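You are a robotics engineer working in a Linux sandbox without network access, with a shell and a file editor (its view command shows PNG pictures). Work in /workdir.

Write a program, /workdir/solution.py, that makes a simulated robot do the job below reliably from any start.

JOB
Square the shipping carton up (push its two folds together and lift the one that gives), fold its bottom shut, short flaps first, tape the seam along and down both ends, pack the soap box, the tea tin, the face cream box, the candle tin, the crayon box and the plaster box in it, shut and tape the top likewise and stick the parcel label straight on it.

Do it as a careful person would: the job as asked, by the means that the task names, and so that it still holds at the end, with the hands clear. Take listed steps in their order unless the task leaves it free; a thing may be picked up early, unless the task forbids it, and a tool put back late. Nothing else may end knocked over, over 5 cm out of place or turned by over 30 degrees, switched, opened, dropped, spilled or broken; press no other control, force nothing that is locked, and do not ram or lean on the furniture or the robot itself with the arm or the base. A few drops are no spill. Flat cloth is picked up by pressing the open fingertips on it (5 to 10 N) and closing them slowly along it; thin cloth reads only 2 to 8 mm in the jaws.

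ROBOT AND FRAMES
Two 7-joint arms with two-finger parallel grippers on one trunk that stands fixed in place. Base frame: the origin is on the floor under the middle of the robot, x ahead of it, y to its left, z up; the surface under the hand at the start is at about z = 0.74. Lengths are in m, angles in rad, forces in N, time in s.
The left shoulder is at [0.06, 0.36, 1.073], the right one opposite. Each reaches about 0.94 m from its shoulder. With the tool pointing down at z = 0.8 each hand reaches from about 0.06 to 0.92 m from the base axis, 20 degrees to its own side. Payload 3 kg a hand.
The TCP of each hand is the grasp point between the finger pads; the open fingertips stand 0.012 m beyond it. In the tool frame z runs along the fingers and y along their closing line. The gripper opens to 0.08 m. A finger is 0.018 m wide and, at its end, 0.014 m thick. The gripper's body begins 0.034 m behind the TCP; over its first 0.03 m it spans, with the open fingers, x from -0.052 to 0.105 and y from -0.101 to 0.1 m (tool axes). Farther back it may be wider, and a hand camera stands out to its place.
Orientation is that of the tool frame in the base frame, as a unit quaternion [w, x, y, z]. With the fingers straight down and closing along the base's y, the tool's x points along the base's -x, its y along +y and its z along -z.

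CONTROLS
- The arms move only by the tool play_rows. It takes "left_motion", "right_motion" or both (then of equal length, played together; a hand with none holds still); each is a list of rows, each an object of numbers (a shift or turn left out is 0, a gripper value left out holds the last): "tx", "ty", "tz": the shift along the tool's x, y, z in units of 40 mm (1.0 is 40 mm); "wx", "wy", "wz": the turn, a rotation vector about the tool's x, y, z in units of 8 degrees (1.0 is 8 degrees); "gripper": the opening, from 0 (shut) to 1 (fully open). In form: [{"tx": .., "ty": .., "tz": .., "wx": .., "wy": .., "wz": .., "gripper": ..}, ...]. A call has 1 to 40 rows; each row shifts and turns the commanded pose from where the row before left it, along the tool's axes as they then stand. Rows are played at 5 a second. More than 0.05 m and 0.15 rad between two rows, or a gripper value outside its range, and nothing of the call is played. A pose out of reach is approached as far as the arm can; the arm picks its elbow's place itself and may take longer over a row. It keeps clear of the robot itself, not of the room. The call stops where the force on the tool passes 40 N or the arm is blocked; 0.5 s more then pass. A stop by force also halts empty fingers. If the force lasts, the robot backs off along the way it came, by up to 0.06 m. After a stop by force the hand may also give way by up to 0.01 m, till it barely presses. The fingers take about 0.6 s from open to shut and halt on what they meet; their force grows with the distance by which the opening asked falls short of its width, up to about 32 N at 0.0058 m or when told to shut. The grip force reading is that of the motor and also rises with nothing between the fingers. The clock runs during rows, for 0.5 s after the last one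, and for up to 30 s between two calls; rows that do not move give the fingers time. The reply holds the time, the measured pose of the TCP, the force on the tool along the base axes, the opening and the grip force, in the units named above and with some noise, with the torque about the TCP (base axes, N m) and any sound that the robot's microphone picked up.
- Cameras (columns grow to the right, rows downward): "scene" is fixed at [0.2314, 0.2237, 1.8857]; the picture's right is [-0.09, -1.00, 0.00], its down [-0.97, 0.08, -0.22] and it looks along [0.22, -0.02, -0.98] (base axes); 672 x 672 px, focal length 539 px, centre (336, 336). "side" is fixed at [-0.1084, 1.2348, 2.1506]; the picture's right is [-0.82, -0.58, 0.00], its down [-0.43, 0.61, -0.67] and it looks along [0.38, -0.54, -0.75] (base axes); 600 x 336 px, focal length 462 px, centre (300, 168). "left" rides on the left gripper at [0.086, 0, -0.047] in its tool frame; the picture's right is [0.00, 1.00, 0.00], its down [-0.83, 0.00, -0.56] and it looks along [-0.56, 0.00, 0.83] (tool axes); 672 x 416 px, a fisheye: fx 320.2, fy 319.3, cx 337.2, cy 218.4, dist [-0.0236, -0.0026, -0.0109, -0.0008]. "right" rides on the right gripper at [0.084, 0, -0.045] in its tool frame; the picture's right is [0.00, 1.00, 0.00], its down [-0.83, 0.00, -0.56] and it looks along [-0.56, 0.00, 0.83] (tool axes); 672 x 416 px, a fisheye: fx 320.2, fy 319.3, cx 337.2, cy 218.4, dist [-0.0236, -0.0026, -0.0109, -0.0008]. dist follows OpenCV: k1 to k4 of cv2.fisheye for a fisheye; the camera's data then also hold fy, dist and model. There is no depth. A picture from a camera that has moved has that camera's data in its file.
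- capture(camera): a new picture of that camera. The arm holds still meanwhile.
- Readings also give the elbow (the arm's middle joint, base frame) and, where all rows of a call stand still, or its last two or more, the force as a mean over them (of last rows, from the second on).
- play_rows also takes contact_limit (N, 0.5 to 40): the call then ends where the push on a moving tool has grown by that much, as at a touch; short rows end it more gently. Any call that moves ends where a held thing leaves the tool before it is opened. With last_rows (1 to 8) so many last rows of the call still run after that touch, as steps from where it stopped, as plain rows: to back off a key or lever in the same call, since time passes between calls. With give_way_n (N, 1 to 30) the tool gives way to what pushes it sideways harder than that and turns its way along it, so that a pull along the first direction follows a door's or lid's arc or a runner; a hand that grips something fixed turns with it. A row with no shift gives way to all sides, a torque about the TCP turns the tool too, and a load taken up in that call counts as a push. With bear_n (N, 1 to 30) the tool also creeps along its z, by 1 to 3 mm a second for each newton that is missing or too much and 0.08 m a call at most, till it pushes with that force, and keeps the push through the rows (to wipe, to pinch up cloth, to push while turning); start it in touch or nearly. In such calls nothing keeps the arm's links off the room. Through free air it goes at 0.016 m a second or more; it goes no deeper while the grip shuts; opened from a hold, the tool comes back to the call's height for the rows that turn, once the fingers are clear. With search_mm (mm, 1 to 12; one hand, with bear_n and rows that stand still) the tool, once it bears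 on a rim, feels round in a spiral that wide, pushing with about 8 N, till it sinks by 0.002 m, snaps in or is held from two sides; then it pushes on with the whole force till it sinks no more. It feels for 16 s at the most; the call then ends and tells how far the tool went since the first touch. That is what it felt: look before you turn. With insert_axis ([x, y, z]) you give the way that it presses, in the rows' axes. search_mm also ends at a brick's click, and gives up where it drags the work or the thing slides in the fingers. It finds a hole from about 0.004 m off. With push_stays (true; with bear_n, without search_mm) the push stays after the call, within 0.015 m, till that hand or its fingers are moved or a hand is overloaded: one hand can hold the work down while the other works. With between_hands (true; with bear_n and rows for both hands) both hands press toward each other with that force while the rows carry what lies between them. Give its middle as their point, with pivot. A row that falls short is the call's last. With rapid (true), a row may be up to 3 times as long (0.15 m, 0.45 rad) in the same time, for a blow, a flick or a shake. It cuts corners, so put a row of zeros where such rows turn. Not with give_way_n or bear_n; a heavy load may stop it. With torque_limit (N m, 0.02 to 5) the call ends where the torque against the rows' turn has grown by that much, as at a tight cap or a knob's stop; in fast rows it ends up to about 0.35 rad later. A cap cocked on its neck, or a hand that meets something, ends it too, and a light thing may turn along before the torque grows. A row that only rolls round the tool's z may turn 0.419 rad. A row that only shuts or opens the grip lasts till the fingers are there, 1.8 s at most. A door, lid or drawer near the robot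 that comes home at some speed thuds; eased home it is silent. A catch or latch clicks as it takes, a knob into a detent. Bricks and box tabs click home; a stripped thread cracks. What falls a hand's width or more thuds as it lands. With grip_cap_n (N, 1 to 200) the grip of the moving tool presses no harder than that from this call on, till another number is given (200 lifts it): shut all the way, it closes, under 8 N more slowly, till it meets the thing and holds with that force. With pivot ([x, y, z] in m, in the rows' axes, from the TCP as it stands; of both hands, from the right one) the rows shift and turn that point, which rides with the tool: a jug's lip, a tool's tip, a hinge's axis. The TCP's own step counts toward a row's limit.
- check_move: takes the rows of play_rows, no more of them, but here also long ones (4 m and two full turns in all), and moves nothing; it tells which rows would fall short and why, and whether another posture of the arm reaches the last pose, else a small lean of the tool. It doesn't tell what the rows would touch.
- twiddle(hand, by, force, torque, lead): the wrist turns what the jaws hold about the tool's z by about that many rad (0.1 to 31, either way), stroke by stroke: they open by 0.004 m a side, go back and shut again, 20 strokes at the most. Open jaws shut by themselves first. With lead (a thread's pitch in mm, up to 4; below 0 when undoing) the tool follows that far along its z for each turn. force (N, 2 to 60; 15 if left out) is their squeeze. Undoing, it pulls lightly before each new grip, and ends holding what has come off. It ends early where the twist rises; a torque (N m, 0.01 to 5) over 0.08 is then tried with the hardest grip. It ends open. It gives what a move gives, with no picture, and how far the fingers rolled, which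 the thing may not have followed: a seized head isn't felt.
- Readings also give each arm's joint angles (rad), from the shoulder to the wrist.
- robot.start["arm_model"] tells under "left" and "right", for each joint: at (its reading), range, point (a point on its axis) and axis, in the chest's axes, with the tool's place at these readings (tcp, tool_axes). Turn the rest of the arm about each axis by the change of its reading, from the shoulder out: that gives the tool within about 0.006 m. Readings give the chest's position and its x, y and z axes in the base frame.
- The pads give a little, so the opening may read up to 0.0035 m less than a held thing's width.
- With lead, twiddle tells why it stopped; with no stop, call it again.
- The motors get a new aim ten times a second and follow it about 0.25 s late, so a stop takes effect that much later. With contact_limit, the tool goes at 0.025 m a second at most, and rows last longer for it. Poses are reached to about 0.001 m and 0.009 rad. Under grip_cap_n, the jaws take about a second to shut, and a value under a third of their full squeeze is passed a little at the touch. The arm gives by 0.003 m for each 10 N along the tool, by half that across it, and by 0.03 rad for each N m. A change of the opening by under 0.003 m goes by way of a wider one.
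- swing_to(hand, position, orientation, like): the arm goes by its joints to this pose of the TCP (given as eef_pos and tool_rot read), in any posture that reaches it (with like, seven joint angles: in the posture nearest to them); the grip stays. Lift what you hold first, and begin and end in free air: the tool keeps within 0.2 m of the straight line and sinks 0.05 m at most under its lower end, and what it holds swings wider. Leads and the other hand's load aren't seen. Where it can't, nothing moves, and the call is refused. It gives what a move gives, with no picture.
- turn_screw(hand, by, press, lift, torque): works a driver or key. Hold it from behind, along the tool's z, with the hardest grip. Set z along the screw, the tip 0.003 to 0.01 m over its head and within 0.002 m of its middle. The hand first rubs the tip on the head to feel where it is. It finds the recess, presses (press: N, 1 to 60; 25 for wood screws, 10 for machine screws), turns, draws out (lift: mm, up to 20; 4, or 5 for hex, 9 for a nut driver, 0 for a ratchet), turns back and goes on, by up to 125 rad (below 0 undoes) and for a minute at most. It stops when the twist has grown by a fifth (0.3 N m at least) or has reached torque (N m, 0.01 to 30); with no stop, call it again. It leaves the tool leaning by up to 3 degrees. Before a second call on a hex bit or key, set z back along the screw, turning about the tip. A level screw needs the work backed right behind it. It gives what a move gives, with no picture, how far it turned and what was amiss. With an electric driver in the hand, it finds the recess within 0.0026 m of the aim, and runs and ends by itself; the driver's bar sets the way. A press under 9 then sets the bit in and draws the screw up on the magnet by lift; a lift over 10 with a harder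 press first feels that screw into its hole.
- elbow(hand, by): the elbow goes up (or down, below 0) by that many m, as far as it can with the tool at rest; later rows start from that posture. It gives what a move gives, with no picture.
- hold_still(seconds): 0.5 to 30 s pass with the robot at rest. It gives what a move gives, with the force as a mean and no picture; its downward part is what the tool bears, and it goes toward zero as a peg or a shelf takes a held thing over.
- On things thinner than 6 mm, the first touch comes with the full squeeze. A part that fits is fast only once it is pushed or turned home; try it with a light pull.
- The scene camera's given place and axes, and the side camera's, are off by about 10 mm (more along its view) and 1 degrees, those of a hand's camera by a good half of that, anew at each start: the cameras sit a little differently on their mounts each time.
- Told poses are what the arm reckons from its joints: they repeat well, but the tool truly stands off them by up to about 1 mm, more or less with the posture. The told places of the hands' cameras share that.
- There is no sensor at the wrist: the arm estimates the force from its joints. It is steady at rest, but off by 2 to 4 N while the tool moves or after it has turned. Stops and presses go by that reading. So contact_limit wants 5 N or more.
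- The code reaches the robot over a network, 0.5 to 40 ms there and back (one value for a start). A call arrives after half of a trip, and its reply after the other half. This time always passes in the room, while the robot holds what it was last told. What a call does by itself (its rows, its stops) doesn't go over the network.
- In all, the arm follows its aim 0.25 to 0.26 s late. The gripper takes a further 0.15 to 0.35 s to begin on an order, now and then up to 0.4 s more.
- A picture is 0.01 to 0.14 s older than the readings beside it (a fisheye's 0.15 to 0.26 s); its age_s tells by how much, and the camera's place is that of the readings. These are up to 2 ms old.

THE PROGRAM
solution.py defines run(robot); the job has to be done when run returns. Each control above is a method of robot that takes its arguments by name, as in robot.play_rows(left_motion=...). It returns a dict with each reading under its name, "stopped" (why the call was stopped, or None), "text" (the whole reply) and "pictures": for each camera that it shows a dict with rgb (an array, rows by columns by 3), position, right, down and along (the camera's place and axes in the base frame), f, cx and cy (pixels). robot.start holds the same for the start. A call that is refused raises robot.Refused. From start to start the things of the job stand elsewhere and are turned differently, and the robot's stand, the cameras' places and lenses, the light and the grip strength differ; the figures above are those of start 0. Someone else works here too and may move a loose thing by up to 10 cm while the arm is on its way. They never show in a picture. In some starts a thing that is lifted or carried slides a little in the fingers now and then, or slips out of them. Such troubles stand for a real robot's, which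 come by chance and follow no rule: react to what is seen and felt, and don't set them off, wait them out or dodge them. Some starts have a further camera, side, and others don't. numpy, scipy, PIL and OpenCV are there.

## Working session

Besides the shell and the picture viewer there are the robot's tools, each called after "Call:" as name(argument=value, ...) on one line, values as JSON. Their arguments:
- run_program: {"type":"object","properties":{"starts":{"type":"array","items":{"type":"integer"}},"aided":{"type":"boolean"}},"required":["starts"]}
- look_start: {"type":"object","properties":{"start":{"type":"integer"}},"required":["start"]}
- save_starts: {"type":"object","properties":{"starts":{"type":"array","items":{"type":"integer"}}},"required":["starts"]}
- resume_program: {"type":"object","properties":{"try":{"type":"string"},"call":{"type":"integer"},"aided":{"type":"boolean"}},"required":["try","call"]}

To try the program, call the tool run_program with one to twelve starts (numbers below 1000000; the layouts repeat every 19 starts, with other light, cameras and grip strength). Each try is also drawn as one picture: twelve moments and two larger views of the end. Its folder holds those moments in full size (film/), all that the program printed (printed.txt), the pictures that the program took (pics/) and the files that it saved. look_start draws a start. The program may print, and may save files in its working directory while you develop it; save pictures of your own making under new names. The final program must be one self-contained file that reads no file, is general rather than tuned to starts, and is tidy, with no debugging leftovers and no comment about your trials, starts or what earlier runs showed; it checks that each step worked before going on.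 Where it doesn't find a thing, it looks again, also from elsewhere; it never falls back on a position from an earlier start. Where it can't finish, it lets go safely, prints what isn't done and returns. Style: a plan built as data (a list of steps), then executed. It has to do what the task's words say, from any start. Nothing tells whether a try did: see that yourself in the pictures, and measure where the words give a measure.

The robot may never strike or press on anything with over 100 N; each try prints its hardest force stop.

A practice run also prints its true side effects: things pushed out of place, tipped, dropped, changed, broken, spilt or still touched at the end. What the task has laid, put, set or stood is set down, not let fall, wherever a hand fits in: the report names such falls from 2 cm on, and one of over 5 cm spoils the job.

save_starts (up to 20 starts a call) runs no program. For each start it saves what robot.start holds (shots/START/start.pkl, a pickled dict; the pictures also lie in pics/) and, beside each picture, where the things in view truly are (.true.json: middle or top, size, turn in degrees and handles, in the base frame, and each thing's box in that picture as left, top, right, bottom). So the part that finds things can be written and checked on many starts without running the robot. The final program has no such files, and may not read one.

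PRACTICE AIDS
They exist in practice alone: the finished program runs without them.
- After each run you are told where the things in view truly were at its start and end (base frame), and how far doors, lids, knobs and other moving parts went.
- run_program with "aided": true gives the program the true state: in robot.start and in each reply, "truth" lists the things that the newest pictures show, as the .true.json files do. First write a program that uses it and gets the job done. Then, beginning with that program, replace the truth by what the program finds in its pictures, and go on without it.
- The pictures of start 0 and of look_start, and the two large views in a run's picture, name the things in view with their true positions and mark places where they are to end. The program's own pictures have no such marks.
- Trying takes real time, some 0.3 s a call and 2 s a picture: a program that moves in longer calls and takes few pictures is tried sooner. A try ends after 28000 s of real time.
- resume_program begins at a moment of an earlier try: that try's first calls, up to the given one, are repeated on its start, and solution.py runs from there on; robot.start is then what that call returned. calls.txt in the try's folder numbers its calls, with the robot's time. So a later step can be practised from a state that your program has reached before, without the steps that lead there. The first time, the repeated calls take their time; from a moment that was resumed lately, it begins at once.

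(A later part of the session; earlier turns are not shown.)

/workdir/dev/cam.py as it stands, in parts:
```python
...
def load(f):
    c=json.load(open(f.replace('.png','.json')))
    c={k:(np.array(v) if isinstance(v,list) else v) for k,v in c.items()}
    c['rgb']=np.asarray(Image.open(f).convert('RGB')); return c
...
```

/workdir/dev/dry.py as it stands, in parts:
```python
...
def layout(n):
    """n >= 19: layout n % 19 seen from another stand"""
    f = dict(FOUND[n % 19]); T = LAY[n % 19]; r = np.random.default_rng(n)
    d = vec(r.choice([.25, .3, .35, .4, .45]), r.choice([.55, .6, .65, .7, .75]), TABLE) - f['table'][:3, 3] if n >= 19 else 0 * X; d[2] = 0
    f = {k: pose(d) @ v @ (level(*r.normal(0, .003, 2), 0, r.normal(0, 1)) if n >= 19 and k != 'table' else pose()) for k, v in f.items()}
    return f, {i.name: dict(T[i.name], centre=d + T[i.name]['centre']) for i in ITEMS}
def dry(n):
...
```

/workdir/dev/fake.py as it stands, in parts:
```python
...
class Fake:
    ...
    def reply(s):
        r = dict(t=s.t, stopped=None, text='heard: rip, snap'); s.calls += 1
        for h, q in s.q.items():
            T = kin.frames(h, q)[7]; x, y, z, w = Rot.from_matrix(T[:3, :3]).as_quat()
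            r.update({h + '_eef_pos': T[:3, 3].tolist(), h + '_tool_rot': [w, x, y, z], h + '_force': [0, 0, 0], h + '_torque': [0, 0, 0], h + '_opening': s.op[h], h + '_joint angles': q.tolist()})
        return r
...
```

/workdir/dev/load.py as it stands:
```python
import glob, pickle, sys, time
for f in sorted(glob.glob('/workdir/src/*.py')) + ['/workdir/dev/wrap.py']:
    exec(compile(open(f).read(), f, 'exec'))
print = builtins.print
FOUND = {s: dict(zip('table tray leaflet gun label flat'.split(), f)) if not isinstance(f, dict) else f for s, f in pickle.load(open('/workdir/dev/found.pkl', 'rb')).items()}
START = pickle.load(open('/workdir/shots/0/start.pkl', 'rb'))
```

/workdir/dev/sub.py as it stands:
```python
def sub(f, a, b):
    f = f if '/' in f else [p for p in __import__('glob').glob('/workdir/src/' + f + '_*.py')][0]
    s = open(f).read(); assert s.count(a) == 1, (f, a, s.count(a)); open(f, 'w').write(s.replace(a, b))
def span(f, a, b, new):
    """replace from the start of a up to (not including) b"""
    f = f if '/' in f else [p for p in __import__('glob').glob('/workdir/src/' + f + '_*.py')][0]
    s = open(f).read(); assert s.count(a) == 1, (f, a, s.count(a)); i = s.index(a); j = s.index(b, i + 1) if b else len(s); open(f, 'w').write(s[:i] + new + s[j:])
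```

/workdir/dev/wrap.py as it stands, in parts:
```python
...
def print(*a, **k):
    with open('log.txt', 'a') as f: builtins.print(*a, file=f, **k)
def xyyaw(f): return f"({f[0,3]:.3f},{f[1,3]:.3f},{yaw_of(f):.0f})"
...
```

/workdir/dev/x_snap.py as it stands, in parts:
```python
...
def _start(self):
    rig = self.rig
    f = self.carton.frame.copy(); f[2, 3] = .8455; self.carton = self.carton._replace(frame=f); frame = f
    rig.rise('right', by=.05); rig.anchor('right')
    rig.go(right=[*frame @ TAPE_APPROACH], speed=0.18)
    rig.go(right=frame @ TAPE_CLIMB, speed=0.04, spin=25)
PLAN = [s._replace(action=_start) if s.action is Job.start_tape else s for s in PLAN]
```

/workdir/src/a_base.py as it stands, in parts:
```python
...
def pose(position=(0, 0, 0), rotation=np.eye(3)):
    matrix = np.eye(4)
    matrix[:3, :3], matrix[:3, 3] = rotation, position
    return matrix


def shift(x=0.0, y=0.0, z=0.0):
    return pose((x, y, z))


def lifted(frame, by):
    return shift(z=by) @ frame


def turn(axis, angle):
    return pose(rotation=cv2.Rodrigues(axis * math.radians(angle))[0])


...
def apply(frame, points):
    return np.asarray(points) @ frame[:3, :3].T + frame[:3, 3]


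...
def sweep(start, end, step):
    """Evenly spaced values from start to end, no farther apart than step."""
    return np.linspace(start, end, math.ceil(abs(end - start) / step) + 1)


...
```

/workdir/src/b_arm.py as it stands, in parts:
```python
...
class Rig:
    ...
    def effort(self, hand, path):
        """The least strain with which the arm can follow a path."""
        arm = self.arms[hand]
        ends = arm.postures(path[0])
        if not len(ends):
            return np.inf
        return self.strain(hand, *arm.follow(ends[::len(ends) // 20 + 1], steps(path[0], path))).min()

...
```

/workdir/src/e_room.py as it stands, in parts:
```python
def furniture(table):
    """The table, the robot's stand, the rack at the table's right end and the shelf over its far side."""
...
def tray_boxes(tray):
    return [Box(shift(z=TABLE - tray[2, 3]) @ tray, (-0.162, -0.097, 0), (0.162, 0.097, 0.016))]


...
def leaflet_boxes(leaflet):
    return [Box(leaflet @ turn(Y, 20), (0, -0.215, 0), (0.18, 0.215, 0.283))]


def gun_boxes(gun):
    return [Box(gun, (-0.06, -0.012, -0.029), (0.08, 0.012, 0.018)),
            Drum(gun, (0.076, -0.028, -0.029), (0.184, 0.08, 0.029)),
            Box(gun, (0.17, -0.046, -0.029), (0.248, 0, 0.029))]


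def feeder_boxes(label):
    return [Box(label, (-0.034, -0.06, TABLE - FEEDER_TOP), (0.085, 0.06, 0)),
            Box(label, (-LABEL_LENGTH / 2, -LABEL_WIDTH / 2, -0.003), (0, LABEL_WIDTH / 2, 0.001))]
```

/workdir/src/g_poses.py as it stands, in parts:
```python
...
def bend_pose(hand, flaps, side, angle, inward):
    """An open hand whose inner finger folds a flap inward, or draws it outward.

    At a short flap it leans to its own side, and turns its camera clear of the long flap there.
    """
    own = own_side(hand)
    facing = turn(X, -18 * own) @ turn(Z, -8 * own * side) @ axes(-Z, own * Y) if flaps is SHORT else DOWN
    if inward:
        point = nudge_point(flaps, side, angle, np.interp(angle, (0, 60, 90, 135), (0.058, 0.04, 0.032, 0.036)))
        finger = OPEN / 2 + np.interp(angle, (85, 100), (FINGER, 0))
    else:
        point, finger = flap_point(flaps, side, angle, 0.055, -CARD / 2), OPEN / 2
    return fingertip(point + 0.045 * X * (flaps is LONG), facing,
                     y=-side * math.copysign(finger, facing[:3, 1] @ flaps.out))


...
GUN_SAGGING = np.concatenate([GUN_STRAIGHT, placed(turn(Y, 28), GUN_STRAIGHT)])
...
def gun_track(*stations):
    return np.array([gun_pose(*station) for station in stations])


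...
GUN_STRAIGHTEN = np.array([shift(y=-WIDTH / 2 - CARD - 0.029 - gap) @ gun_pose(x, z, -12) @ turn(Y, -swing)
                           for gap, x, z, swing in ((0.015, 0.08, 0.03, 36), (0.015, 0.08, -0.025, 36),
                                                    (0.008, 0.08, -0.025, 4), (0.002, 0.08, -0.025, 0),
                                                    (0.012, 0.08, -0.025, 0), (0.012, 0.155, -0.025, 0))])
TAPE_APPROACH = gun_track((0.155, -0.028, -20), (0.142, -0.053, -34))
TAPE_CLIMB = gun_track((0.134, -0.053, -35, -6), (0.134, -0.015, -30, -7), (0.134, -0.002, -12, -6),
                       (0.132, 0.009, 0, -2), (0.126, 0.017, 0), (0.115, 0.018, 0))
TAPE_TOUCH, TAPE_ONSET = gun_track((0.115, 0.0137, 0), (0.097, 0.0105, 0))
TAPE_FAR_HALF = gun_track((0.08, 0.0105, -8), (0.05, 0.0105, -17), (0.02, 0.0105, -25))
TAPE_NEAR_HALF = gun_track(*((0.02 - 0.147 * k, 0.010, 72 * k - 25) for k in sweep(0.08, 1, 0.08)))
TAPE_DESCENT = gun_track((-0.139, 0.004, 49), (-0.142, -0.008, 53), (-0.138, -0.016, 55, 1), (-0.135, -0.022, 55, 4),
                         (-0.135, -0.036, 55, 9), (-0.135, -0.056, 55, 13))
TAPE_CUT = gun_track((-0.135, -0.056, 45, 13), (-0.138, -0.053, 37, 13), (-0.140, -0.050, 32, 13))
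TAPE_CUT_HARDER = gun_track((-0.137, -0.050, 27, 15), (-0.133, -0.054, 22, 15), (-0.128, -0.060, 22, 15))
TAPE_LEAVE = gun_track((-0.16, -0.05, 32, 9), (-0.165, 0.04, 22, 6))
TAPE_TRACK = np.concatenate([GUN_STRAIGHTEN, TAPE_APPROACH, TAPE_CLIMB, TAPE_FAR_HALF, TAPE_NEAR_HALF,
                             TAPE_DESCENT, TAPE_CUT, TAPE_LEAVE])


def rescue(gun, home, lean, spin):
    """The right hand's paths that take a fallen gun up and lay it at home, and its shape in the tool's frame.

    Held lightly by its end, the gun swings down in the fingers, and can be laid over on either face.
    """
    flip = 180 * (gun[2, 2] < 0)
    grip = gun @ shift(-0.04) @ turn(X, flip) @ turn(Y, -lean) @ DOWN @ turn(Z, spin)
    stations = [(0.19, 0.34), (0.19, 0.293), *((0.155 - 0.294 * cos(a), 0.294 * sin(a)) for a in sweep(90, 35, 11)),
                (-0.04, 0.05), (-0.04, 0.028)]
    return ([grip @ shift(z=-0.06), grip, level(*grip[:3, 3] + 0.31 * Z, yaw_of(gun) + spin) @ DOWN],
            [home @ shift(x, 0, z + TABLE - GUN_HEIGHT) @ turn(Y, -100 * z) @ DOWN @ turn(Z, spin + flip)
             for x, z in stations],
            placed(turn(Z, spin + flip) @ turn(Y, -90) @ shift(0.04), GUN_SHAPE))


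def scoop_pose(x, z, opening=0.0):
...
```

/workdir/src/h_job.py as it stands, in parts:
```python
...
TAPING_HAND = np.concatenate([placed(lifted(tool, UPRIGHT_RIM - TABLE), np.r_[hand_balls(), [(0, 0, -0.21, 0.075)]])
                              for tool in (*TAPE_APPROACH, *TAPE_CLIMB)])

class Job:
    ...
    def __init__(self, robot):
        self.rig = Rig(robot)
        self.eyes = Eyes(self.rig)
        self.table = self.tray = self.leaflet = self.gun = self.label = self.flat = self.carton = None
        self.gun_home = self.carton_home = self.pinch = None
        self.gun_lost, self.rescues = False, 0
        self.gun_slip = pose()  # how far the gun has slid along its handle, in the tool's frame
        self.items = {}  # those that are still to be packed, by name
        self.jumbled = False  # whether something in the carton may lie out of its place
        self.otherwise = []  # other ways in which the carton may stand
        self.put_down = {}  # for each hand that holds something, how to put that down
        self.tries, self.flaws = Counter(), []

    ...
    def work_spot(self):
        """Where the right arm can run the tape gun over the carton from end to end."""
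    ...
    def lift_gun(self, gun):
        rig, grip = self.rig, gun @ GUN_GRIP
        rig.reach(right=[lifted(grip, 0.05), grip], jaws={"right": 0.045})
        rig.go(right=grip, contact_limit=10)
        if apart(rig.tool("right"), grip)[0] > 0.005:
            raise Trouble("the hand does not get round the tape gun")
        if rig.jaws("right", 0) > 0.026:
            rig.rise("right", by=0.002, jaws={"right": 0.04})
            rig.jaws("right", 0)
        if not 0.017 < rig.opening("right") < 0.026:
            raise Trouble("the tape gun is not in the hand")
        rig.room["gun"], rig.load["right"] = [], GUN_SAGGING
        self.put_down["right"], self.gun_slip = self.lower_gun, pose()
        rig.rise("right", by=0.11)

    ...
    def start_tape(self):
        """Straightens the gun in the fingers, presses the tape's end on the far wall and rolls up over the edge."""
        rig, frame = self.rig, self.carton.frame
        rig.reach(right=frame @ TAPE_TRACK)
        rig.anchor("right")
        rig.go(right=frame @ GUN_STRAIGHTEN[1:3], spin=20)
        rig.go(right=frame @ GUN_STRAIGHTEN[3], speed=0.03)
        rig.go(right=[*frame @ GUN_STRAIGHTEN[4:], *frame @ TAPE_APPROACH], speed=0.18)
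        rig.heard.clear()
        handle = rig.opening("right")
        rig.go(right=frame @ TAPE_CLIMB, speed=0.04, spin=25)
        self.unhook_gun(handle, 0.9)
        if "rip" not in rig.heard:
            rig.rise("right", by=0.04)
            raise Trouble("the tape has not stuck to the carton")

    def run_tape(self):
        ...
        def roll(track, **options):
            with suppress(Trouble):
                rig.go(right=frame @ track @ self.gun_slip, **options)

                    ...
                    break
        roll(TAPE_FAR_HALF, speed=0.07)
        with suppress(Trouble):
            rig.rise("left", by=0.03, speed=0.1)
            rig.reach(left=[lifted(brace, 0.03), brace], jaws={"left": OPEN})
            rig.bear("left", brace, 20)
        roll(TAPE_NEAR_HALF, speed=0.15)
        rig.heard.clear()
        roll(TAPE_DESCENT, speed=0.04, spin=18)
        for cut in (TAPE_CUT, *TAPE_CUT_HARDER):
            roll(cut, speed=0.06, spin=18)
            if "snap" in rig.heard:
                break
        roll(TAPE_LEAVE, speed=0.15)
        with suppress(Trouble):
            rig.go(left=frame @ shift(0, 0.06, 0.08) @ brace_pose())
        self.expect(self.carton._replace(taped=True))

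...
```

Call:
run_program(starts=[1007,1010,1012,1013], aided=true)

```text
start 1007: the program crashed; ended at 3 s after 2 calls; force stops 0; side effects: none; picture: runs/084_start1007/film.png
truly, at the start (base frame, m): soap box middle [0.54, 0.597, 0.758], turned 8.0 degrees; shipping carton inside top [0.435, 0.255, 0.828], turned -110.0 degrees; tea tin middle [0.64, 0.606, 0.765], turned 25.0 degrees; face cream box middle [0.739, 0.616, 0.765], turned 1.0 degrees; candle tin middle [0.548, 0.511, 0.761], turned -30.0 degrees; crayon box middle [0.648, 0.521, 0.754], turned 3.0 degrees; plaster box middle [0.747, 0.53, 0.757], turned 9.0 degrees; parcel label middle [0.479, -0.321, 0.815], turned -106.0 degrees; shipping carton back top flap middle [0.508, 0.048, 0.752], turned to 0.0 degrees (shut 90.0, open 0.0); shipping carton back wall middle [0.419, 0.08, 0.752], turned to 178.0 degrees (shut 90.0, open 0.0); blue tape gun middle [0.472, -0.166, 0.769], turned 3.0 degrees; shipping carton back bottom flap middle [0.331, 0.111, 0.752], turned to 0.0 degrees (shut 90.0, open 0.0); shipping carton front top flap middle [0.565, 0.208, 0.742], turned to 0.0 degrees (shut 90.0, open 0.0); shipping carton left bottom flap middle [0.404, 0.303, 0.749], turned to 0.0 degrees (shut 90.0, open 0.0); shipping carton left top flap middle [0.573, 0.242, 0.749], turned to 0.0 degrees (shut 90.0, open 0.0); shipping carton left wall middle [0.488, 0.273, 0.749], turned to 2.0 degrees (shut 90.0, open 0.0)
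truly, at the end (base frame, m): soap box middle [0.54, 0.597, 0.758], turned 8.0 degrees; shipping carton inside top [0.435, 0.255, 0.828], turned -110.0 degrees; tea tin middle [0.64, 0.606, 0.765], turned 25.0 degrees; face cream box middle [0.739, 0.616, 0.765], turned 1.0 degrees; candle tin middle [0.548, 0.511, 0.761], turned -30.0 degrees; crayon box middle [0.648, 0.521, 0.754], turned 3.0 degrees; plaster box middle [0.747, 0.53, 0.757], turned 9.0 degrees; parcel label middle [0.479, -0.321, 0.815], turned -106.0 degrees; shipping carton back top flap middle [0.508, 0.048, 0.752], turned to 0.0 degrees (shut 90.0, open 0.0); shipping carton back wall middle [0.419, 0.08, 0.752], turned to 178.0 degrees (shut 90.0, open 0.0); blue tape gun middle [0.472, -0.166, 0.769], turned 3.0 degrees; shipping carton back bottom flap middle [0.331, 0.111, 0.752], turned to 0.0 degrees (shut 90.0, open 0.0); shipping carton front top flap middle [0.565, 0.208, 0.742], turned to 0.0 degrees (shut 90.0, open 0.0); shipping carton left bottom flap middle [0.404, 0.303, 0.749], turned to 0.0 degrees (shut 90.0, open 0.0); shipping carton left top flap middle [0.573, 0.242, 0.749], turned to 0.0 degrees (shut 90.0, open 0.0); shipping carton left wall middle [0.488, 0.273, 0.749], turned to 2.0 degrees (shut 90.0, open 0.0)
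truly, parts that move: shipping carton back top flap turns from 90 (shut) to 0 (open) degrees: 0 at the start, 0 to 0 on the way, 0 at the end; shipping carton back wall turns from 90 (shut) to 0 (open) degrees: 178 at the start, 178 to 178 on the way, 178 at the end; shipping carton back bottom flap turns from 90 (shut) to 0 (open) degrees: 0 at the start, 0 to 0 on the way, 0 at the end; shipping carton front top flap turns from 90 (shut) to 0 (open) degrees: 0 at the start, 0 to 0 on the way, 0 at the end; shipping carton left bottom flap turns from 90 (shut) to 0 (open) degrees: 0 at the start, 0 to 0 on the way, 0 at the end; shipping carton left top flap turns from 90 (shut) to 0 (open) degrees: 0 at the start, 0 to 0 on the way, 0 at the end; shipping carton left wall turns from 90 (shut) to 0 (open) degrees: 2 at the start, 2 to 2 on the way, 2 at the end
31.2 30.1 0.0 0.0
Traceback (most recent call last):
  File "solution.py", line 5, in run
    raise SystemError
SystemError

start 1010: the program crashed; ended at 3 s after 2 calls; force stops 0; side effects: none; picture: runs/084_start1010/film.png
truly, at the start (base frame, m): shipping carton middle [0.599, 0.059, 0.742], turned -82.0 degrees; soap box middle [0.561, 0.328, 0.758], turned 59.0 degrees; shipping carton inside top [0.555, 0.053, 0.828], turned -82.0 degrees; tea tin middle [0.617, 0.41, 0.765], turned 76.0 degrees; face cream box middle [0.674, 0.493, 0.765], turned 52.0 degrees; candle tin middle [0.632, 0.279, 0.761], turned 21.0 degrees; crayon box middle [0.688, 0.362, 0.754], turned 54.0 degrees; plaster box middle [0.745, 0.445, 0.757], turned 60.0 degrees; parcel label middle [0.691, -0.48, 0.815], turned -80.0 degrees; shipping carton back bottom flap middle [0.53, -0.123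, 0.752], turned to 0.0 degrees (shut 90.0, open 0.0); shipping carton back wall middle [0.623, -0.109, 0.752], turned to 178.0 degrees (shut 90.0, open 0.0); shipping carton right bottom flap middle [0.539, -0.157, 0.745], turned to -0.0 degrees (shut 90.0, open 0.0); shipping carton right wall middle [0.628, -0.144, 0.745], turned to 2.0 degrees (shut 90.0, open 0.0); shipping carton back top flap middle [0.716, -0.096, 0.752], turned to 0.0 degrees (shut 90.0, open 0.0); blue tape gun middle [0.673, -0.297, 0.769], turned 11.0 degrees; shipping carton front bottom flap middle [0.506, 0.046, 0.742], turned to 0.0 degrees (shut 90.0, open 0.0)
truly, at the end (base frame, m): shipping carton middle [0.599, 0.059, 0.742], turned -82.0 degrees; soap box middle [0.561, 0.328, 0.758], turned 59.0 degrees; shipping carton inside top [0.555, 0.053, 0.828], turned -82.0 degrees; tea tin middle [0.617, 0.41, 0.765], turned 76.0 degrees; face cream box middle [0.674, 0.493, 0.765], turned 52.0 degrees; candle tin middle [0.632, 0.279, 0.761], turned 21.0 degrees; crayon box middle [0.688, 0.362, 0.754], turned 54.0 degrees; plaster box middle [0.745, 0.445, 0.757], turned 60.0 degrees; parcel label middle [0.691, -0.48, 0.815], turned -80.0 degrees; shipping carton back bottom flap middle [0.53, -0.123, 0.752], turned to 0.0 degrees (shut 90.0, open 0.0); shipping carton back wall middle [0.623, -0.109, 0.752], turned to 178.0 degrees (shut 90.0, open 0.0); shipping carton right bottom flap middle [0.539, -0.157, 0.745], turned to -0.0 degrees (shut 90.0, open 0.0); shipping carton right wall middle [0.628, -0.144, 0.745], turned to 2.0 degrees (shut 90.0, open 0.0); shipping carton back top flap middle [0.716, -0.096, 0.752], turned to 0.0 degrees (shut 90.0, open 0.0); blue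 tape gun middle [0.673, -0.297, 0.769], turned 11.0 degrees; shipping carton front bottom flap middle [0.506, 0.046, 0.742], turned to 0.0 degrees (shut 90.0, open 0.0)
truly, parts that move: shipping carton back bottom flap turns from 90 (shut) to 0 (open) degrees: 0 at the start, 0 to 0 on the way, 0 at the end; shipping carton back wall turns from 90 (shut) to 0 (open) degrees: 178 at the start, 178 to 178 on the way, 178 at the end; shipping carton right bottom flap turns from 90 (shut) to 0 (open) degrees: -0 at the start, -0 to -0 on the way, -0 at the end; shipping carton right wall turns from 90 (shut) to 0 (open) degrees: 2 at the start, 2 to 2 on the way, 2 at the end; shipping carton back top flap turns from 90 (shut) to 0 (open) degrees: 0 at the start, 0 to 0 on the way, 0 at the end; shipping carton front bottom flap turns from 90 (shut) to 0 (open) degrees: 0 at the start, 0 to 0 on the way, 0 at the end
17.2 17.2 0.0 0.0
Traceback (most recent call last):
  File "solution.py", line 5, in run
    raise SystemError
SystemError

start 1012: the program crashed; ended at 3 s after 2 calls; force stops 0; side effects: none; picture: runs/084_start1012/film.png
truly, at the start (base frame, m): shipping carton middle [0.583, 0.26, 0.742], turned -90.0 degrees; soap box middle [0.706, 0.693, 0.758], turned -45.0 degrees; shipping carton inside top [0.538, 0.26, 0.828], turned -90.0 degrees; tea tin middle [0.773, 0.619, 0.765], turned -28.0 degrees; face cream box middle [0.84, 0.545, 0.765], turned -52.0 degrees; candle tin middle [0.642, 0.635, 0.761], turned -83.0 degrees; crayon box middle [0.709, 0.561, 0.754], turned -50.0 degrees; plaster box middle [0.776, 0.487, 0.757], turned -44.0 degrees; parcel label middle [0.632, -0.28, 0.815], turned -90.0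 degrees; shipping carton back wall middle [0.583, 0.09, 0.752], turned to 178.0 degrees (shut 90.0, open 0.0); shipping carton back bottom flap middle [0.489, 0.09, 0.752], turned to 0.0 degrees (shut 90.0, open 0.0); blue tape gun middle [0.598, -0.125, 0.769], turned 0.0 degrees; shipping carton back top flap middle [0.677, 0.09, 0.752], turned to 0.0 degrees (shut 90.0, open 0.0); shipping carton left bottom flap middle [0.493, 0.295, 0.749], turned to 0.0 degrees (shut 90.0, open 0.0); shipping carton front bottom flap middle [0.489, 0.26, 0.742], turned to 0.0 degrees (shut 90.0, open 0.0); shipping carton left wall middle [0.583, 0.295, 0.749], turned to 2.0 degrees (shut 90.0, open 0.0)
truly, at the end (base frame, m): shipping carton middle [0.583, 0.26, 0.742], turned -90.0 degrees; soap box middle [0.706, 0.693, 0.758], turned -45.0 degrees; shipping carton inside top [0.538, 0.26, 0.828], turned -90.0 degrees; tea tin middle [0.773, 0.619, 0.765], turned -28.0 degrees; face cream box middle [0.84, 0.545, 0.765], turned -52.0 degrees; candle tin middle [0.642, 0.635, 0.761], turned -83.0 degrees; crayon box middle [0.709, 0.561, 0.754], turned -50.0 degrees; plaster box middle [0.776, 0.487, 0.757], turned -44.0 degrees; parcel label middle [0.632, -0.28, 0.815], turned -90.0 degrees; shipping carton back wall middle [0.583, 0.09, 0.752], turned to 178.0 degrees (shut 90.0, open 0.0); shipping carton back bottom flap middle [0.489, 0.09, 0.752], turned to 0.0 degrees (shut 90.0, open 0.0); blue tape gun middle [0.598, -0.125, 0.769], turned 0.0 degrees; shipping carton back top flap middle [0.677, 0.09, 0.752], turned to 0.0 degrees (shut 90.0, open 0.0); shipping carton left bottom flap middle [0.493, 0.295, 0.749], turned to 0.0 degrees (shut 90.0, open 0.0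); shipping carton front bottom flap middle [0.489, 0.26, 0.742], turned to 0.0 degrees (shut 90.0, open 0.0); shipping carton left wall middle [0.583, 0.295, 0.749], turned to 2.0 degrees (shut 90.0, open 0.0)
truly, parts that move: shipping carton back wall turns from 90 (shut) to 0 (open) degrees: 178 at the start, 178 to 178 on the way, 178 at the end; shipping carton back bottom flap turns from 90 (shut) to 0 (open) degrees: 0 at the start, 0 to 0 on the way, 0 at the end; shipping carton back top flap turns from 90 (shut) to 0 (open) degrees: 0 at the start, 0 to 0 on the way, 0 at the end; shipping carton left bottom flap turns from 90 (shut) to 0 (open) degrees: 0 at the start, 0 to 0 on the way, 0 at the end; shipping carton front bottom flap turns from 90 (shut) to 0 (open) degrees: 0 at the start, 0 to 0 on the way, 0 at the end; shipping carton left wall turns from 90 (shut) to 0 (open) degrees: 2 at the start, 2 to 2 on the way, 2 at the end
16.7 13.7 0.0 0.0
Traceback (most recent call last):
  File "solution.py", line 5, in run
    raise SystemError
SystemError

start 1013: the program crashed; ended at 3 s after 2 calls; force stops 0; side effects: none; picture: runs/084_start1013/film.png
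truly, at the start (base frame, m): shipping carton middle [0.483, 0.16, 0.742], turned -90.0 degrees; soap box middle [0.446, 0.473, 0.758], turned 41.0 degrees; shipping carton inside top [0.438, 0.16, 0.828], turned -90.0 degrees; tea tin middle [0.525, 0.534, 0.765], turned 58.0 degrees; face cream box middle [0.604, 0.595, 0.765], turned 34.0 degrees; candle tin middle [0.498, 0.405, 0.761], turned 3.0 degrees; crayon box middle [0.577, 0.466, 0.754], turned 36.0 degrees; plaster box middle [0.656, 0.527, 0.757], turned 42.0 degrees; parcel label middle [0.532, -0.38, 0.815], turned -90.0 degrees; shipping carton back wall middle [0.483, -0.01, 0.752], turned to 178.0 degrees (shut 90.0, open 0.0); picking tray middle [0.551, 0.5, 0.747], turned 38.0 degrees; shipping carton back bottom flap middle [0.389, -0.01, 0.752], turned to 0.0 degrees (shut 90.0, open 0.0); shipping carton back top flap middle [0.577, -0.01, 0.752], turned to 0.0 degrees (shut 90.0, open 0.0); shipping carton left wall middle [0.483, 0.195, 0.749], turned to 2.0 degrees (shut 90.0, open 0.0); shipping carton right wall middle [0.483, -0.045, 0.745], turned to 2.0 degrees (shut 90.0, open 0.0); shipping carton front bottom flap middle [0.389, 0.16, 0.742], turned to 0.0 degrees (shut 90.0, open 0.0)
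truly, at the end (base frame, m): shipping carton middle [0.483, 0.16, 0.742], turned -90.0 degrees; soap box middle [0.446, 0.473, 0.758], turned 41.0 degrees; shipping carton inside top [0.438, 0.16, 0.828], turned -90.0 degrees; tea tin middle [0.525, 0.534, 0.765], turned 58.0 degrees; face cream box middle [0.604, 0.595, 0.765], turned 34.0 degrees; candle tin middle [0.498, 0.405, 0.761], turned 3.0 degrees; crayon box middle [0.577, 0.466, 0.754], turned 36.0 degrees; plaster box middle [0.656, 0.527, 0.757], turned 42.0 degrees; parcel label middle [0.532, -0.38, 0.815], turned -90.0 degrees; shipping carton back wall middle [0.483, -0.01, 0.752], turned to 178.0 degrees (shut 90.0, open 0.0); picking tray middle [0.551, 0.5, 0.747], turned 38.0 degrees; shipping carton back bottom flap middle [0.389, -0.01, 0.752], turned to 0.0 degrees (shut 90.0, open 0.0); shipping carton back top flap middle [0.577, -0.01, 0.752], turned to 0.0 degrees (shut 90.0, open 0.0); shipping carton left wall middle [0.483, 0.195, 0.749], turned to 2.0 degrees (shut 90.0, open 0.0); shipping carton right wall middle [0.483, -0.045, 0.745], turned to 2.0 degrees (shut 90.0, open 0.0); shipping carton front bottom flap middle [0.389, 0.16, 0.742], turned to 0.0 degrees (shut 90.0, open 0.0)
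truly, parts that move: shipping carton back wall turns from 90 (shut) to 0 (open) degrees: 178 at the start, 178 to 178 on the way, 178 at the end; shipping carton back bottom flap turns from 90 (shut) to 0 (open) degrees: 0 at the start, 0 to 0 on the way, 0 at the end; shipping carton back top flap turns from 90 (shut) to 0 (open) degrees: 0 at the start, 0 to 0 on the way, 0 at the end; shipping carton left wall turns from 90 (shut) to 0 (open) degrees: 2 at the start, 2 to 2 on the way, 2 at the end; shipping carton right wall turns from 90 (shut) to 0 (open) degrees: 2 at the start, 2 to 2 on the way, 2 at the end; shipping carton front bottom flap turns from 90 (shut) to 0 (open) degrees: 0 at the start, 0 to 0 on the way, 0 at the end
33.1 33.4 0.0 0.0
Traceback (most recent call last):
  File "solution.py", line 5, in run
    raise SystemError
SystemError
```

```bash
cd /workdir
python3 - <<'E'
exec(open('/workdir/dev/sub.py').read())
s=open('/workdir/src/g_poses.py').read()
a=s.index('TAPE_CLIMB = gun_track'); b=s.index('def rescue(')
s=s[:a]+'''TAPE_TOUCH, TAPE_ONSET = gun_track((0.115, 0.0137, 0), (0.097, 0.0105, 0))
TAPE_FAR_HALF = gun_track((0.08, 0.0105, -8), (0.05, 0.0105, -17), (0.02, 0.0105, -25))
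TAPE_NEAR_HALF = gun_track(*((0.02 - 0.147 * k, 0.010, 72 * k - 25) for k in sweep(0.08, 1, 0.08)))
TAPE_CUT = gun_track((-0.135, -0.056, 45, 13), (-0.138, -0.053, 37, 13), (-0.140, -0.050, 32, 13))
TAPE_CUT_HARDER = gun_track((-0.137, -0.050, 27, 15), (-0.133, -0.054, 22, 15), (-0.128, -0.060, 22, 15))
TAPE_LEAVE = gun_track((-0.16, -0.05, 32, 9), (-0.165, 0.04, 22, 6))


def tape_climb(more):
    """Up the far wall and over its edge; a weak grip has to be wrung by so much more."""
    return gun_track((0.134, -0.053, -35, -6), (0.134, -0.044, -34, -6 - 0.6 * more),
                     (0.134, -0.015, -30, -7 - 0.85 * more), (0.134, -0.003, -13, -6 - more), (0.134, -0.001, -11, -6),
                     (0.132, 0.009, 0, -2), (0.126, 0.017, 0), (0.115, 0.018, 0))


def tape_descent(more):
    return gun_track((-0.139, 0.004, 49), (-0.142, -0.008, 53), (-0.138, -0.016, 55, 1),
                     (-0.135, -0.019, 55, 3 + 0.8 * more), (-0.135, -0.036, 55, 9 + 0.9 * more),
                     (-0.135, -0.056, 55, 13 + more))


def tape_track(more):
    return np.concatenate([GUN_STRAIGHTEN, TAPE_APPROACH, tape_climb(more), TAPE_FAR_HALF, TAPE_NEAR_HALF,
                           tape_descent(more), TAPE_CUT @ turn(Z, -more), TAPE_LEAVE])


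'''+s[b:]
open('/workdir/src/g_poses.py','w').write(s)
sub('h','*TAPE_CLIMB)','*tape_climb(0))')
sub('h','''        self.gun_slip = pose()  # how''','''        self.wring = 0  # how much further than a strong grip this one is wrung to press the roller on a wall
        self.gun_slip = pose()  # how''')
sub('h','''        rig.room["gun"], rig.load["right"] = [], GUN_SAGGING
''','''        self.wring = np.interp(rig.reply["right_gripper_force"], (15, 28), (12, 0))
        rig.room["gun"], rig.load["right"] = [], GUN_SAGGING
''')
sub('h','frame @ TAPE_TRACK','frame @ tape_track(self.wring)')
sub('h','frame @ TAPE_CLIMB','frame @ tape_climb(self.wring)')
sub('h','roll(TAPE_DESCENT,','roll(tape_descent(self.wring),')
sub('h','roll(cut, speed','roll(cut @ turn(Z, -self.wring), speed')
E
grep -n "TAPE_TRACK\|TAPE_CLIMB\|TAPE_DESCENT" src/*.py dev/dry.py dev/fake.py; cat dev/dry.py; cat dev/dryall; grep -n "gripper_force" dev/fake.py; dev/lg 082_start1011 24 24 | cut -c1-200 | head -20; dev/lg 082_start1011 15 16 | cut -c1-200 | tail -12;  dev/lg 082_start1009 24 26 | cut -c1-200 | head -30
```

```text
"""dry.py [-v] starts: the plan on a kinematic robot, with things where they are expected"""
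import sys, os; sys.path.insert(0, '/workdir/dev'); from fake import Fake
exec(open('/workdir/dev/load.py').read())
LAY = pickle.load(open('/workdir/dev/layouts.pkl', 'rb')); V = '-v' in sys.argv
exec(open('/workdir/dev/exe.py').read()); ANG = {}
def layout(n):
    """n >= 19: layout n % 19 seen from another stand"""
    f = dict(FOUND[n % 19]); T = LAY[n % 19]; r = np.random.default_rng(n)
    d = vec(r.choice([.25, .3, .35, .4, .45]), r.choice([.55, .6, .65, .7, .75]), TABLE) - f['table'][:3, 3] if n >= 19 else 0 * X; d[2] = 0
    f = {k: pose(d) @ v @ (level(*r.normal(0, .003, 2), 0, r.normal(0, 1)) if n >= 19 and k != 'table' else pose()) for k, v in f.items()}
    return f, {i.name: dict(T[i.name], centre=d + T[i.name]['centre']) for i in ITEMS}
def dry(n):
    f, T = layout(n); worst = {}; cur = [None]
    def watch(s, e):
        for h, err in e.items():
            b = job.rig.arms[h].balls(s.q[h][None], np.concatenate([hand_balls(s.op[h]), job.rig.load[h] * (1, 1, 1, .4 if h == 'left' or 'label' in cur[0] else 1)]))[0]
            o = HANDS[h == 'left']; ob = job.rig.arms[o].balls(s.q[o][None], np.concatenate([hand_balls(s.op[o]), job.rig.load[o]]))[0]
            vals = {h[0] + ' miss': .004 - np.max(err), 'arms': spacing(b, ob) - .005, **{h[0] + ' ' + k: clearance(b[12:], v) + (.003 if k == 'table' else 0 if k == 'items' else -.005) for k, v in job.rig.room.items() if v and k != 'carton' and not (k == 'tray' and 'pack' in cur[0]) and not (k == 'gun' and 'tape gun' in cur[0] and 'reach' not in cur[0]) and not (k == 'feeder' and 'label' in cur[0])}}
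            for k, v in vals.items():
                if v < worst.get(k, (0,))[0] and not (k == 'r table' and 'tape gun' in cur[0]):
                    own = job.rig.arms[h].owner + [7] * 99; tag = ''
                    if k == 'arms': i, j = np.unravel_index((norm(b[:, None, :3] - ob[:, :3], axis=-1) - b[:, None, 3] - ob[:, 3]).argmin(), (len(b), len(ob))); tag = f'{h[0]}{own[i]}-{own[j]}'
                    elif 'miss' not in k: tag = own[12 + np.min([x.distance(b[12:, :3]) - b[12:, 3] for x in job.rig.room[k[2:]]], 0).argmin()]
                    worst[k] = (round(float(v), 3), tag, *[fr.lineno for fr in traceback.extract_stack() if 'h_job' in fr.filename])
    r = Fake(n % 19, watch); job = Job(r)
    job.eyes.take = lambda *h: job.rig.wait() or [0, 0]; job.eyes.calibrate = job.eyes.corrected = lambda v: v
    items = {i.name: i._replace(place=level(*T[i.name]['centre'][:2], TRAY_FLOOR, 0 if i.shape == 'tin' else T[i.name]['yaw'])) for i in ITEMS}
    globals().update(TopView=lambda *a: 0, find_carton=lambda v, g, *o: g, handle_share=lambda *v: 1, untaped=lambda *a: [], share_inside=lambda *a: 1, fit_item=lambda i, *a: (i, 1), find_item=lambda i, *a, **k: items[i[0].name],
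                     **{'find_' + n: lambda *a, n=n, **k: f[n] if getattr(job, n) is None else getattr(job, n) for n in f})
    globals()['find_label'] = lambda v, z=None, r=0, **k: f['label'] if z is None else job.label_place()
    job.rig.force = lambda h: vec(0, 10 * own_side(h), 20) * r.calls
    jaws = job.rig.jaws; way0 = job.rig.way
    def way(h, *a):
        w = way0(h, *a)
        if '-w' in sys.argv and (w.swings or w.strain > .03): print('    way', h, [fr.lineno for fr in traceback.extract_stack() if 'h_job' in fr.filename], f'strain {w.strain:.2f}', 'SWING' if w.swings else '', w.trail[0].round(2), w.trail[-1].round(2))
        return w
    job.rig.way = way
    def fake_jaws(h, o):
        if o == 0: o = .022 if 'take the tape' in cur[0] else step.arguments[0].size[1] if 'pack' in cur[0] else .003 if 'bring' in cur[0] else 0
        return jaws(h, o)
    job.rig.jaws = fake_jaws; go0 = job.rig.go
    def go(*a, **k):
        if 'room for taping' in cur[0] and 'contact_limit' in k:
            p = apply(inv(job.leaflet) @ k['left'], (-.009, 0, .012)); c = -.16 ** 2 / p[1]; job.leaflet = job.leaflet @ shift(.095, c) @ turn(Z, -math.degrees((p[0] - .018) / (p[1] - c))) @ shift(-.095, -c); print(n, 'NUDGE', p.round(3), xyyaw(job.leaflet))
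        return go0(*a, **k)
    job.rig.go = go
    first, last = (int(os.environ.get(k, v)) for k, v in (('F', 0), ('L', 99)))
    for k, step in list(enumerate(PLAN))[first:last + 1]:
        if k == first and k: s, (r.q, r.op, r.aim) = pickle.load(open(f'/tmp/w/s{n}_{k}', 'rb')); restore(job, s); job.rig.wait()
        pickle.dump((state_of(job), (r.q, r.op, r.aim)), open(f'/tmp/w/s{n}_{k}', 'wb'))
        cur[0] = step.title; worst.clear(); t, sw, c = r.t, r.swings, time.process_time()
        try: step.action(job, *step.arguments); msg = ''
        except Trouble as e: msg = 'TROUBLE ' + str(e) + ' @' + str([fr.lineno for fr in traceback.extract_tb(sys.exc_info()[2]) if 'h_job' in fr.filename])
        bad = {k: v for k, v in worst.items() if v[0] < -.002}
        if V or bad or msg: print(n, k, step.title, f't={r.t - t:.0f} swings={r.swings - sw} cpu={time.process_time() - c:.1f}', bad or '', msg, xyyaw(job.carton.frame if job.carton else job.flat))
        if msg: break
    print(n, f'total t={r.t:.0f} swings={r.swings} calls={r.calls}', 'edge', f['table'][0, 3].round(2), 'work', xyyaw(job.work_spot()), flush=True)
    return job
if __name__ == '__main__':
    for n in [int(a) for a in sys.argv[1:] if a[0] != '-']: job = dry(n)
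#!/bin/bash
export OMP_NUM_THREADS=1; cd /workdir; A=(); B=(); k=0
for s in "$@"; do if [ $((k%2)) = 0 ]; then A+=($s); else B+=($s); fi; k=$((k+1)); done
python3 dev/dry.py ${A[@]} > /tmp/w/o1 2>&1 & python3 dev/dry.py ${B[@]} > /tmp/w/o2 2>&1; wait; cat /tmp/w/o1 /tmp/w/o2 | cut -c1-200
--- 082_start1011
== 24 set the top's short flaps upright (call 346,cpu 102,17:13)
WAY right 2.13 swings 0
TROUBLE gather:1998>bend:1986
Trouble in the step 'set the top's short flaps upright': the right arm finds no clear way
 #348 play1 t=577.1 L(.567,-.002,.939) F(2,-1,-2) o66.3 | 
 #349 play9 t=579.4 L(.568,-.002,1.070) F(0,-1,-3) o66.3 R(.456,-.174,1.125) F(-1,5,-3) o80.1 d(-1,-2,0) | 
 #350 play5 t=581.7 L(.492,.164,1.054) F(-0,3,-1) o66.3 R(.492,-.113,1.054) F(-4,3,-2) o80.1 d(-0,-2,-0) | 
CARTON (.573,.030,-7) sk -1 [-48 -46 -46 -46] moved [3. 0.] err [-1. 2.] 0 0 1
== 24 set the top's short flaps upright (call 353,cpu 106,17:14)
WAY right .58 swings 0
 #354 play8 t=589.9 L(.318,.055,.929) F(0,1,-2) o80.1 R(.818,-.002,.934) F(-3,4,-2) o80.1 d(-8,-6,4) | 
ANCHOR right .00 margin .35
WAY right .91 swings 0
TROUBLE gather:1998>bend:1986
Trouble in the step 'set the top's short flaps upright': the right arm finds no clear way
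 #358 play9 t=593.4 L(.318,.055,.976) F(-0,1,-4) o80.1 d(-0,-1,-94) R(.816,-.003,.964) F(-1,4,-2) o80.1 d(-2,-1,-106) | 
WAY right .04 swings 2 [ .3 1.2 .2 .4 .1 1.3 -1.2] [ .5 -.2 -0. 2.5 .3 .6 -.7]
 #359 play5 t=595.1 L(.494,.166,1.055) F(-2,1,-3) o80.1 | 
 #360 play1 t=595.8 R(.816,-.003,.964) F(-2,4,-1) o80.1 | 
 #172 play1 t=335.3 R(.581,-.053,.916) F(0,2,-1) o3.1 | C=581,121,792,-1,90 
 #173 play3 t=336.4 R(.552,-.053,.920) F(-0,0,-2) o3.1 | C=573,118,793,-8,89 
 #174 play1 t=337.5 R(.552,-.053,.920) F(-0,0,-1) o40.0 | 
 #175 play2 t=338.4 R(.552,-.053,.980) F(-1,1,-2) o40.0 | 
 #176 play9 t=340.8 L(.485,.173,1.054) F(1,1,-0) o29.9 R(.484,-.105,1.054) F(-2,4,-2) o40.0 | 
CARTON (.562,.031,-8) sk -1 [0 0 0 0] moved [4. 0.] err [-1. 0.] 0 0 1
== 16 spread the top's short flaps (call 179,cpu 85,17:06)
 #180 play6 t=347.9 L(.416,.050,.955) F(2,-2,-0) o80.1 R(.708,.012,.955) F(-2,3,-1) o80.1 | 
 #181 play13 t=351.0 L(.349,.059,.856) F(2,-0,5) o80.1 d(2,1,2) R(.777,.002,.859) F(-3,6,2) o80.1 d(0,-2,4) | ltf=-90 rtf=-89 
 #183 play6 t=355.0 L(.364,.057,.974) F(1,-2,-1) o80.1 R(.760,.005,.974) F(-3,4,-2) o80.1 | ltf=-48 rtf=-47 
 #184 play7 t=357.7 L(.483,.170,1.055) F(0,-1,2) o80.1 R(.482,-.107,1.054) F(-3,2,-0) o80.1 | 
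CARTON (.560,.032,-8) sk -2 [-46 -46 0 0] moved [3. 0.] err [-2. 1.] 0 0 2
--- 082_start1009
== 24 set the top's short flaps upright (call 449,cpu 123,17:18)
 #450 play10 t=743.8 L(.268,.024,.929) F(0,2,0) o79.9 R(.775,-.048,.930) F(2,2,-2) o80.0 | 
 #451 play8 t=745.9 L(.370,.008,.899) F(-1,-0,4) o79.7 R(.672,-.033,.900) F(0,1,4) o79.7 d(1,-1,2) | ltf=28 rtf=28 C=535,77,792,-9,90 soapb=601,-60,761,81,0 teati=616,19,768,112,0 facec=441,45,768,67,
 #453 play7 t=749.4 L(.322,.016,.989) F(-0,0,-1) o79.9 R(.721,-.040,.990) F(-2,4,-1) o80.0 | ltf=6 rtf=6 
 #454 play7 t=751.3 L(.443,.125,1.054) F(0,0,-0) o79.9 d(2,-2,-1) R(.442,-.149,1.055) F(-1,-0,-0) o80.0 | 
CARTON (.522,-.010,-9) sk -0 [ 4 6 -46 -50] moved [3. 0.] err [-0. -1.] 0 0 2
== 25 set the top's long flaps upright (call 457,cpu 125,17:18)
 #458 play9 t=756.9 L(.601,.203,.928) F(1,-0,2) o79.9 R(.535,-.234,.935) F(-1,-3,1) o80.0 | 
 #459 play9 t=759.3 L(.589,.126,.915) F(1,3,3) o78.8 R(.545,-.159,.917) F(-0,-9,-0) o78.7 d(0,-2,1) | btf=2 ftf=2 
 #461 play6 t=762.5 L(.593,.147,.991) F(1,-2,2) o79.9 R(.543,-.180,.994) F(-2,-4,0) o80.0 d(1,-0,2) | btf=-14 ftf=-17 
 #462 play9 t=764.8 L(.445,.127,1.054) F(-0,-1,1) o79.9 d(2,-1,-0) R(.444,-.147,1.056) F(0,2,-1) o80.0 | 
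CARTON (.522,-.012,-9) sk -0 [ 4 6 -14 -18] moved [2. 0.] err [-0. -1.] 1 1 1
== 26 fold the top's short flaps (call 465,cpu 127,17:19)
WAY left .15 swings 0
WAY right .14 swings 0
WAY left .15 swings 0
 #466 play7 t=777.0 L(.335,.013,.957) F(-1,-0,-2) o79.9 R(.709,-.038,.959) F(-1,3,-0) o80.0 d(1,-1,2) | 
 #467 swin t=778.5 R(.709,-.038,.959) F(-2,3,-1) o80.0 | 
ANCHOR right .04 margin 1.12
WAY left .15 swings 0
WAY right .14 swings 0
WAY left .15 swings 0
 #468 play1 t=785.5 L(.335,.013,.957) F(-1,1,-1) o79.9 R(.707,-.037,.957) F(-2,-0,1) o80.0 | 
 #469 play16 t=789.2 L(.394,.006,.841) F(-1,-1,4) o79.8 d(1,-1,2) R(.652,-.030,.843) F(-1,2,9) o79.7 d(1,-0,4) | ltf=117 rtf=117 
 #471 play6 t=792.5 L(.382,.006,.958) F(0,0,-2) o79.9 R(.663,-.030,.957) F(-0,3,-0) o80.0 | ltf=63 rtf=64 
 #472 play6 t=794.2 L(.444,.125,1.054) F(-0,-1,1) o79.9 d(2,-1,-1) R(.442,-.150,1.053) F(1,3,1) o80.0 | 
CARTON (.521,-.011,-9) sk -1 [ 64 64 -14 -18] moved [1. 0.] err [-1. -1.] 0 -1 1
```

```bash
cd /workdir; python3 - <<'E'
exec(open('/workdir/dev/sub.py').read())
sub('g','''    At a short flap it leans to its own side, and turns its camera clear of the long flap there.
''','''    At a short flap it leans to its own side, and turns its camera clear of the long flap there.
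    To get behind the far one, when that stands out, it also leans toward the robot.
''')
sub('g','''        finger = OPEN / 2 + np.interp(angle, (85, 100), (FINGER, 0))
''','''        finger = OPEN / 2 + np.interp(angle, (85, 100), (FINGER, 0))
        facing = turn(Y, np.interp(angle, (-45, 0), (-18, 0)) * (flaps is SHORT and side > 0)) @ facing
''')
E
grep -n "opening" dev/fake.py | head -5; cat > /tmp/ta.py <<'E'
import sys; sys.argv=['x']; exec(open('/workdir/dev/dry.py').read().split("if __name__")[0])
for n in list(range(0,19))+list(range(19,60,2)):
    f,T=layout(n); r=Fake(n%19,lambda *a:0); job=Job(r); job.table,job.leaflet=f['table'],f['leaflet']
    job.rig.room={**furniture(f['table']),'tray':tray_boxes(f['tray']),'gun':gun_boxes(f['gun']),'leaflet':leaflet_boxes(f['leaflet']),'feeder':feeder_boxes(f['label']),'items':[]}
    w=job.work_spot(); out=[]
    for dx in (0,.015,.028):
        fr=lifted(w,UPRIGHT_RIM-TABLE)@shift(dx); h="right" if apply(fr, 0.2 * X)[1] < 0.03 else "left"
        g=[fr@bend_pose(h,SHORT,1,a,True) for a in (-52,-25,0,30)]; b=shift(.016)@g[0]
        s=[fr@bend_pose(h,SHORT,1,a,False) for a in (0,-30,-60,-92,-46)]
        k=[fr@bend_pose(h,SHORT,1,a,True) for a in (0,30,60,90,120)]
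        out.append(h[0]+' %.2f %.2f %.2f'%(job.rig.effort(h,[lifted(b,.045),b,*g]),job.rig.effort(h,[*s,lifted(s[-1],.08)]),job.rig.effort(h,[lifted(shift(.016)@k[0],.128),*k])))
    print(n,xyyaw(w),' | '.join(out),flush=True)
E
time python3 /tmp/ta.py
```

```text
18:            r.update({h + '_eef_pos': T[:3, 3].tolist(), h + '_tool_rot': [w, x, y, z], h + '_force': [0, 0, 0], h + '_torque': [0, 0, 0], h + '_opening': s.op[h], h + '_joint angles': q.tolist()})
0 (0.376,0.144,14) l 0.00 0.00 0.00 | l 0.00 0.00 0.00 | l 0.00 0.00 0.00
1 (0.375,0.145,14) l 0.00 0.00 0.00 | l 0.00 0.00 0.00 | l 0.00 0.00 0.00
2 (0.534,0.024,-5) r 0.00 0.00 0.00 | r 0.00 0.00 0.00 | r 0.00 0.00 0.00
3 (0.564,0.034,-8) r 0.00 0.00 0.00 | r 0.00 0.00 0.00 | r 0.00 0.00 0.00
4 (0.564,0.034,-8) r 0.00 0.00 0.00 | r 0.00 0.00 0.00 | r 0.00 0.00 0.00
5 (0.520,0.084,-2) l 0.00 0.00 0.00 | l 0.00 0.00 0.00 | l 0.00 0.00 0.00
6 (0.418,0.152,10) l 0.00 0.00 0.00 | l 0.00 0.00 0.00 | l 0.00 0.00 0.00
7 (0.418,0.134,10) l 0.00 0.00 0.00 | l 0.00 0.00 0.00 | l 0.00 0.00 0.00
8 (0.427,0.146,9) l 0.00 0.00 0.00 | l 0.00 0.00 0.00 | l 0.00 0.00 0.00
9 (0.393,0.133,12) l 0.00 0.00 0.00 | l 0.00 0.00 0.00 | l 0.00 0.00 0.00
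10 (0.435,0.102,7) l 0.00 0.00 0.00 | l 0.00 0.00 0.00 | l 0.00 0.00 0.00
11 (0.478,0.104,3) l 0.00 0.00 0.00 | l 0.00 0.00 0.00 | l 0.00 0.00 0.00
12 (0.505,0.100,0) l 0.00 0.00 0.00 | l 0.00 0.00 0.00 | l 0.00 0.00 0.00
13 (0.524,0.058,-3) l 0.00 0.00 0.00 | l 0.00 0.00 0.00 | l 0.00 0.00 0.00
14 (0.470,0.112,4) l 0.00 0.00 0.00 | l 0.00 0.00 0.00 | l 0.00 0.00 0.00
15 (0.393,0.133,12) l 0.00 0.00 0.00 | l 0.00 0.00 0.00 | l 0.00 0.00 0.00
16 (0.375,0.145,14) l 0.00 0.00 0.00 | l 0.00 0.07 0.00 | l 0.00 0.19 0.00
17 (0.564,0.034,-8) r 0.00 0.00 0.00 | r 0.00 0.00 0.00 | r 0.00 0.00 0.00
18 (0.384,0.139,13) l 0.00 0.00 0.00 | l 0.00 0.00 0.00 | l 0.00 0.00 0.00
19 (0.478,0.104,3) l 0.00 0.00 0.00 | l 0.00 0.00 0.00 | l 0.00 0.00 0.00
21 (0.436,0.139,8) l 0.00 0.00 0.00 | l 0.00 0.00 0.00 | l 0.00 0.00 0.00
23 (0.375,0.144,14) l 0.00 0.00 0.00 | l 0.00 0.00 0.00 | l 0.00 0.00 0.00
25 (0.473,0.068,2) l 0.00 0.00 0.00 | l 0.00 0.00 0.00 | l 0.00 0.00 0.00
27 (0.375,0.144,14) l 0.00 0.00 0.00 | l 0.00 0.00 0.00 | l 0.00 0.00 0.00
29 (0.565,0.034,-8) r 0.00 0.00 0.00 | r 0.00 0.00 0.00 | r 0.00 0.00 0.00
31 (0.427,0.146,9) l 0.00 0.00 0.00 | l 0.00 0.00 0.00 | l 0.00 0.00 0.00
33 (0.564,0.034,-8) r 0.00 0.00 0.00 | r 0.00 0.00 0.00 | r 0.00 0.00 0.00
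35 (0.375,0.145,14) l 0.00 0.00 0.00 | l 0.00 0.00 0.00 | l 0.00 0.00 0.00
37 (0.393,0.133,12) l 0.00 0.00 0.00 | l 0.00 0.00 0.00 | l 0.00 0.00 0.00
39 (0.564,0.034,-8) r 0.00 0.00 0.00 | r 0.00 0.00 0.00 | r 0.00 0.00 0.00
41 (0.512,0.093,-1) l 0.00 0.00 0.00 | l 0.00 0.00 0.00 | l 0.00 0.00 0.00
43 (0.470,0.112,4) l 0.00 0.00 0.00 | l 0.00 0.00 0.00 | l 0.00 0.00 0.00
45 (0.517,0.066,-2) l 0.00 0.00 0.00 | l 0.00 0.00 0.00 | l 0.00 0.00 0.00
47 (0.375,0.145,14) l 0.00 0.00 0.00 | l 0.00 0.00 0.00 | l 0.00 0.00 0.00
49 (0.375,0.144,14) l 0.00 0.00 0.00 | l 0.00 0.00 0.00 | l 0.00 0.00 0.00
51 (0.418,0.152,10) l 0.00 0.00 0.00 | l 0.00 0.00 0.00 | l 0.00 0.00 0.00
53 (0.499,0.063,0) l 0.00 0.00 0.00 | l 0.00 0.00 0.00 | l 0.00 0.00 0.00
55 (0.512,0.093,-1) l 0.00 0.00 0.00 | l 0.00 0.00 0.00 | l 0.00 0.00 0.00
57 (0.376,0.144,14) l 0.00 0.00 0.00 | l 0.00 0.00 0.00 | l 0.00 0.00 0.00
59 (0.532,0.050,-4) l 0.00 0.00 0.00 | l 0.00 0.00 0.00 | l 0.00 0.00 0.00
real	0m8.429s
user	0m8.018s
sys	0m0.225s
```

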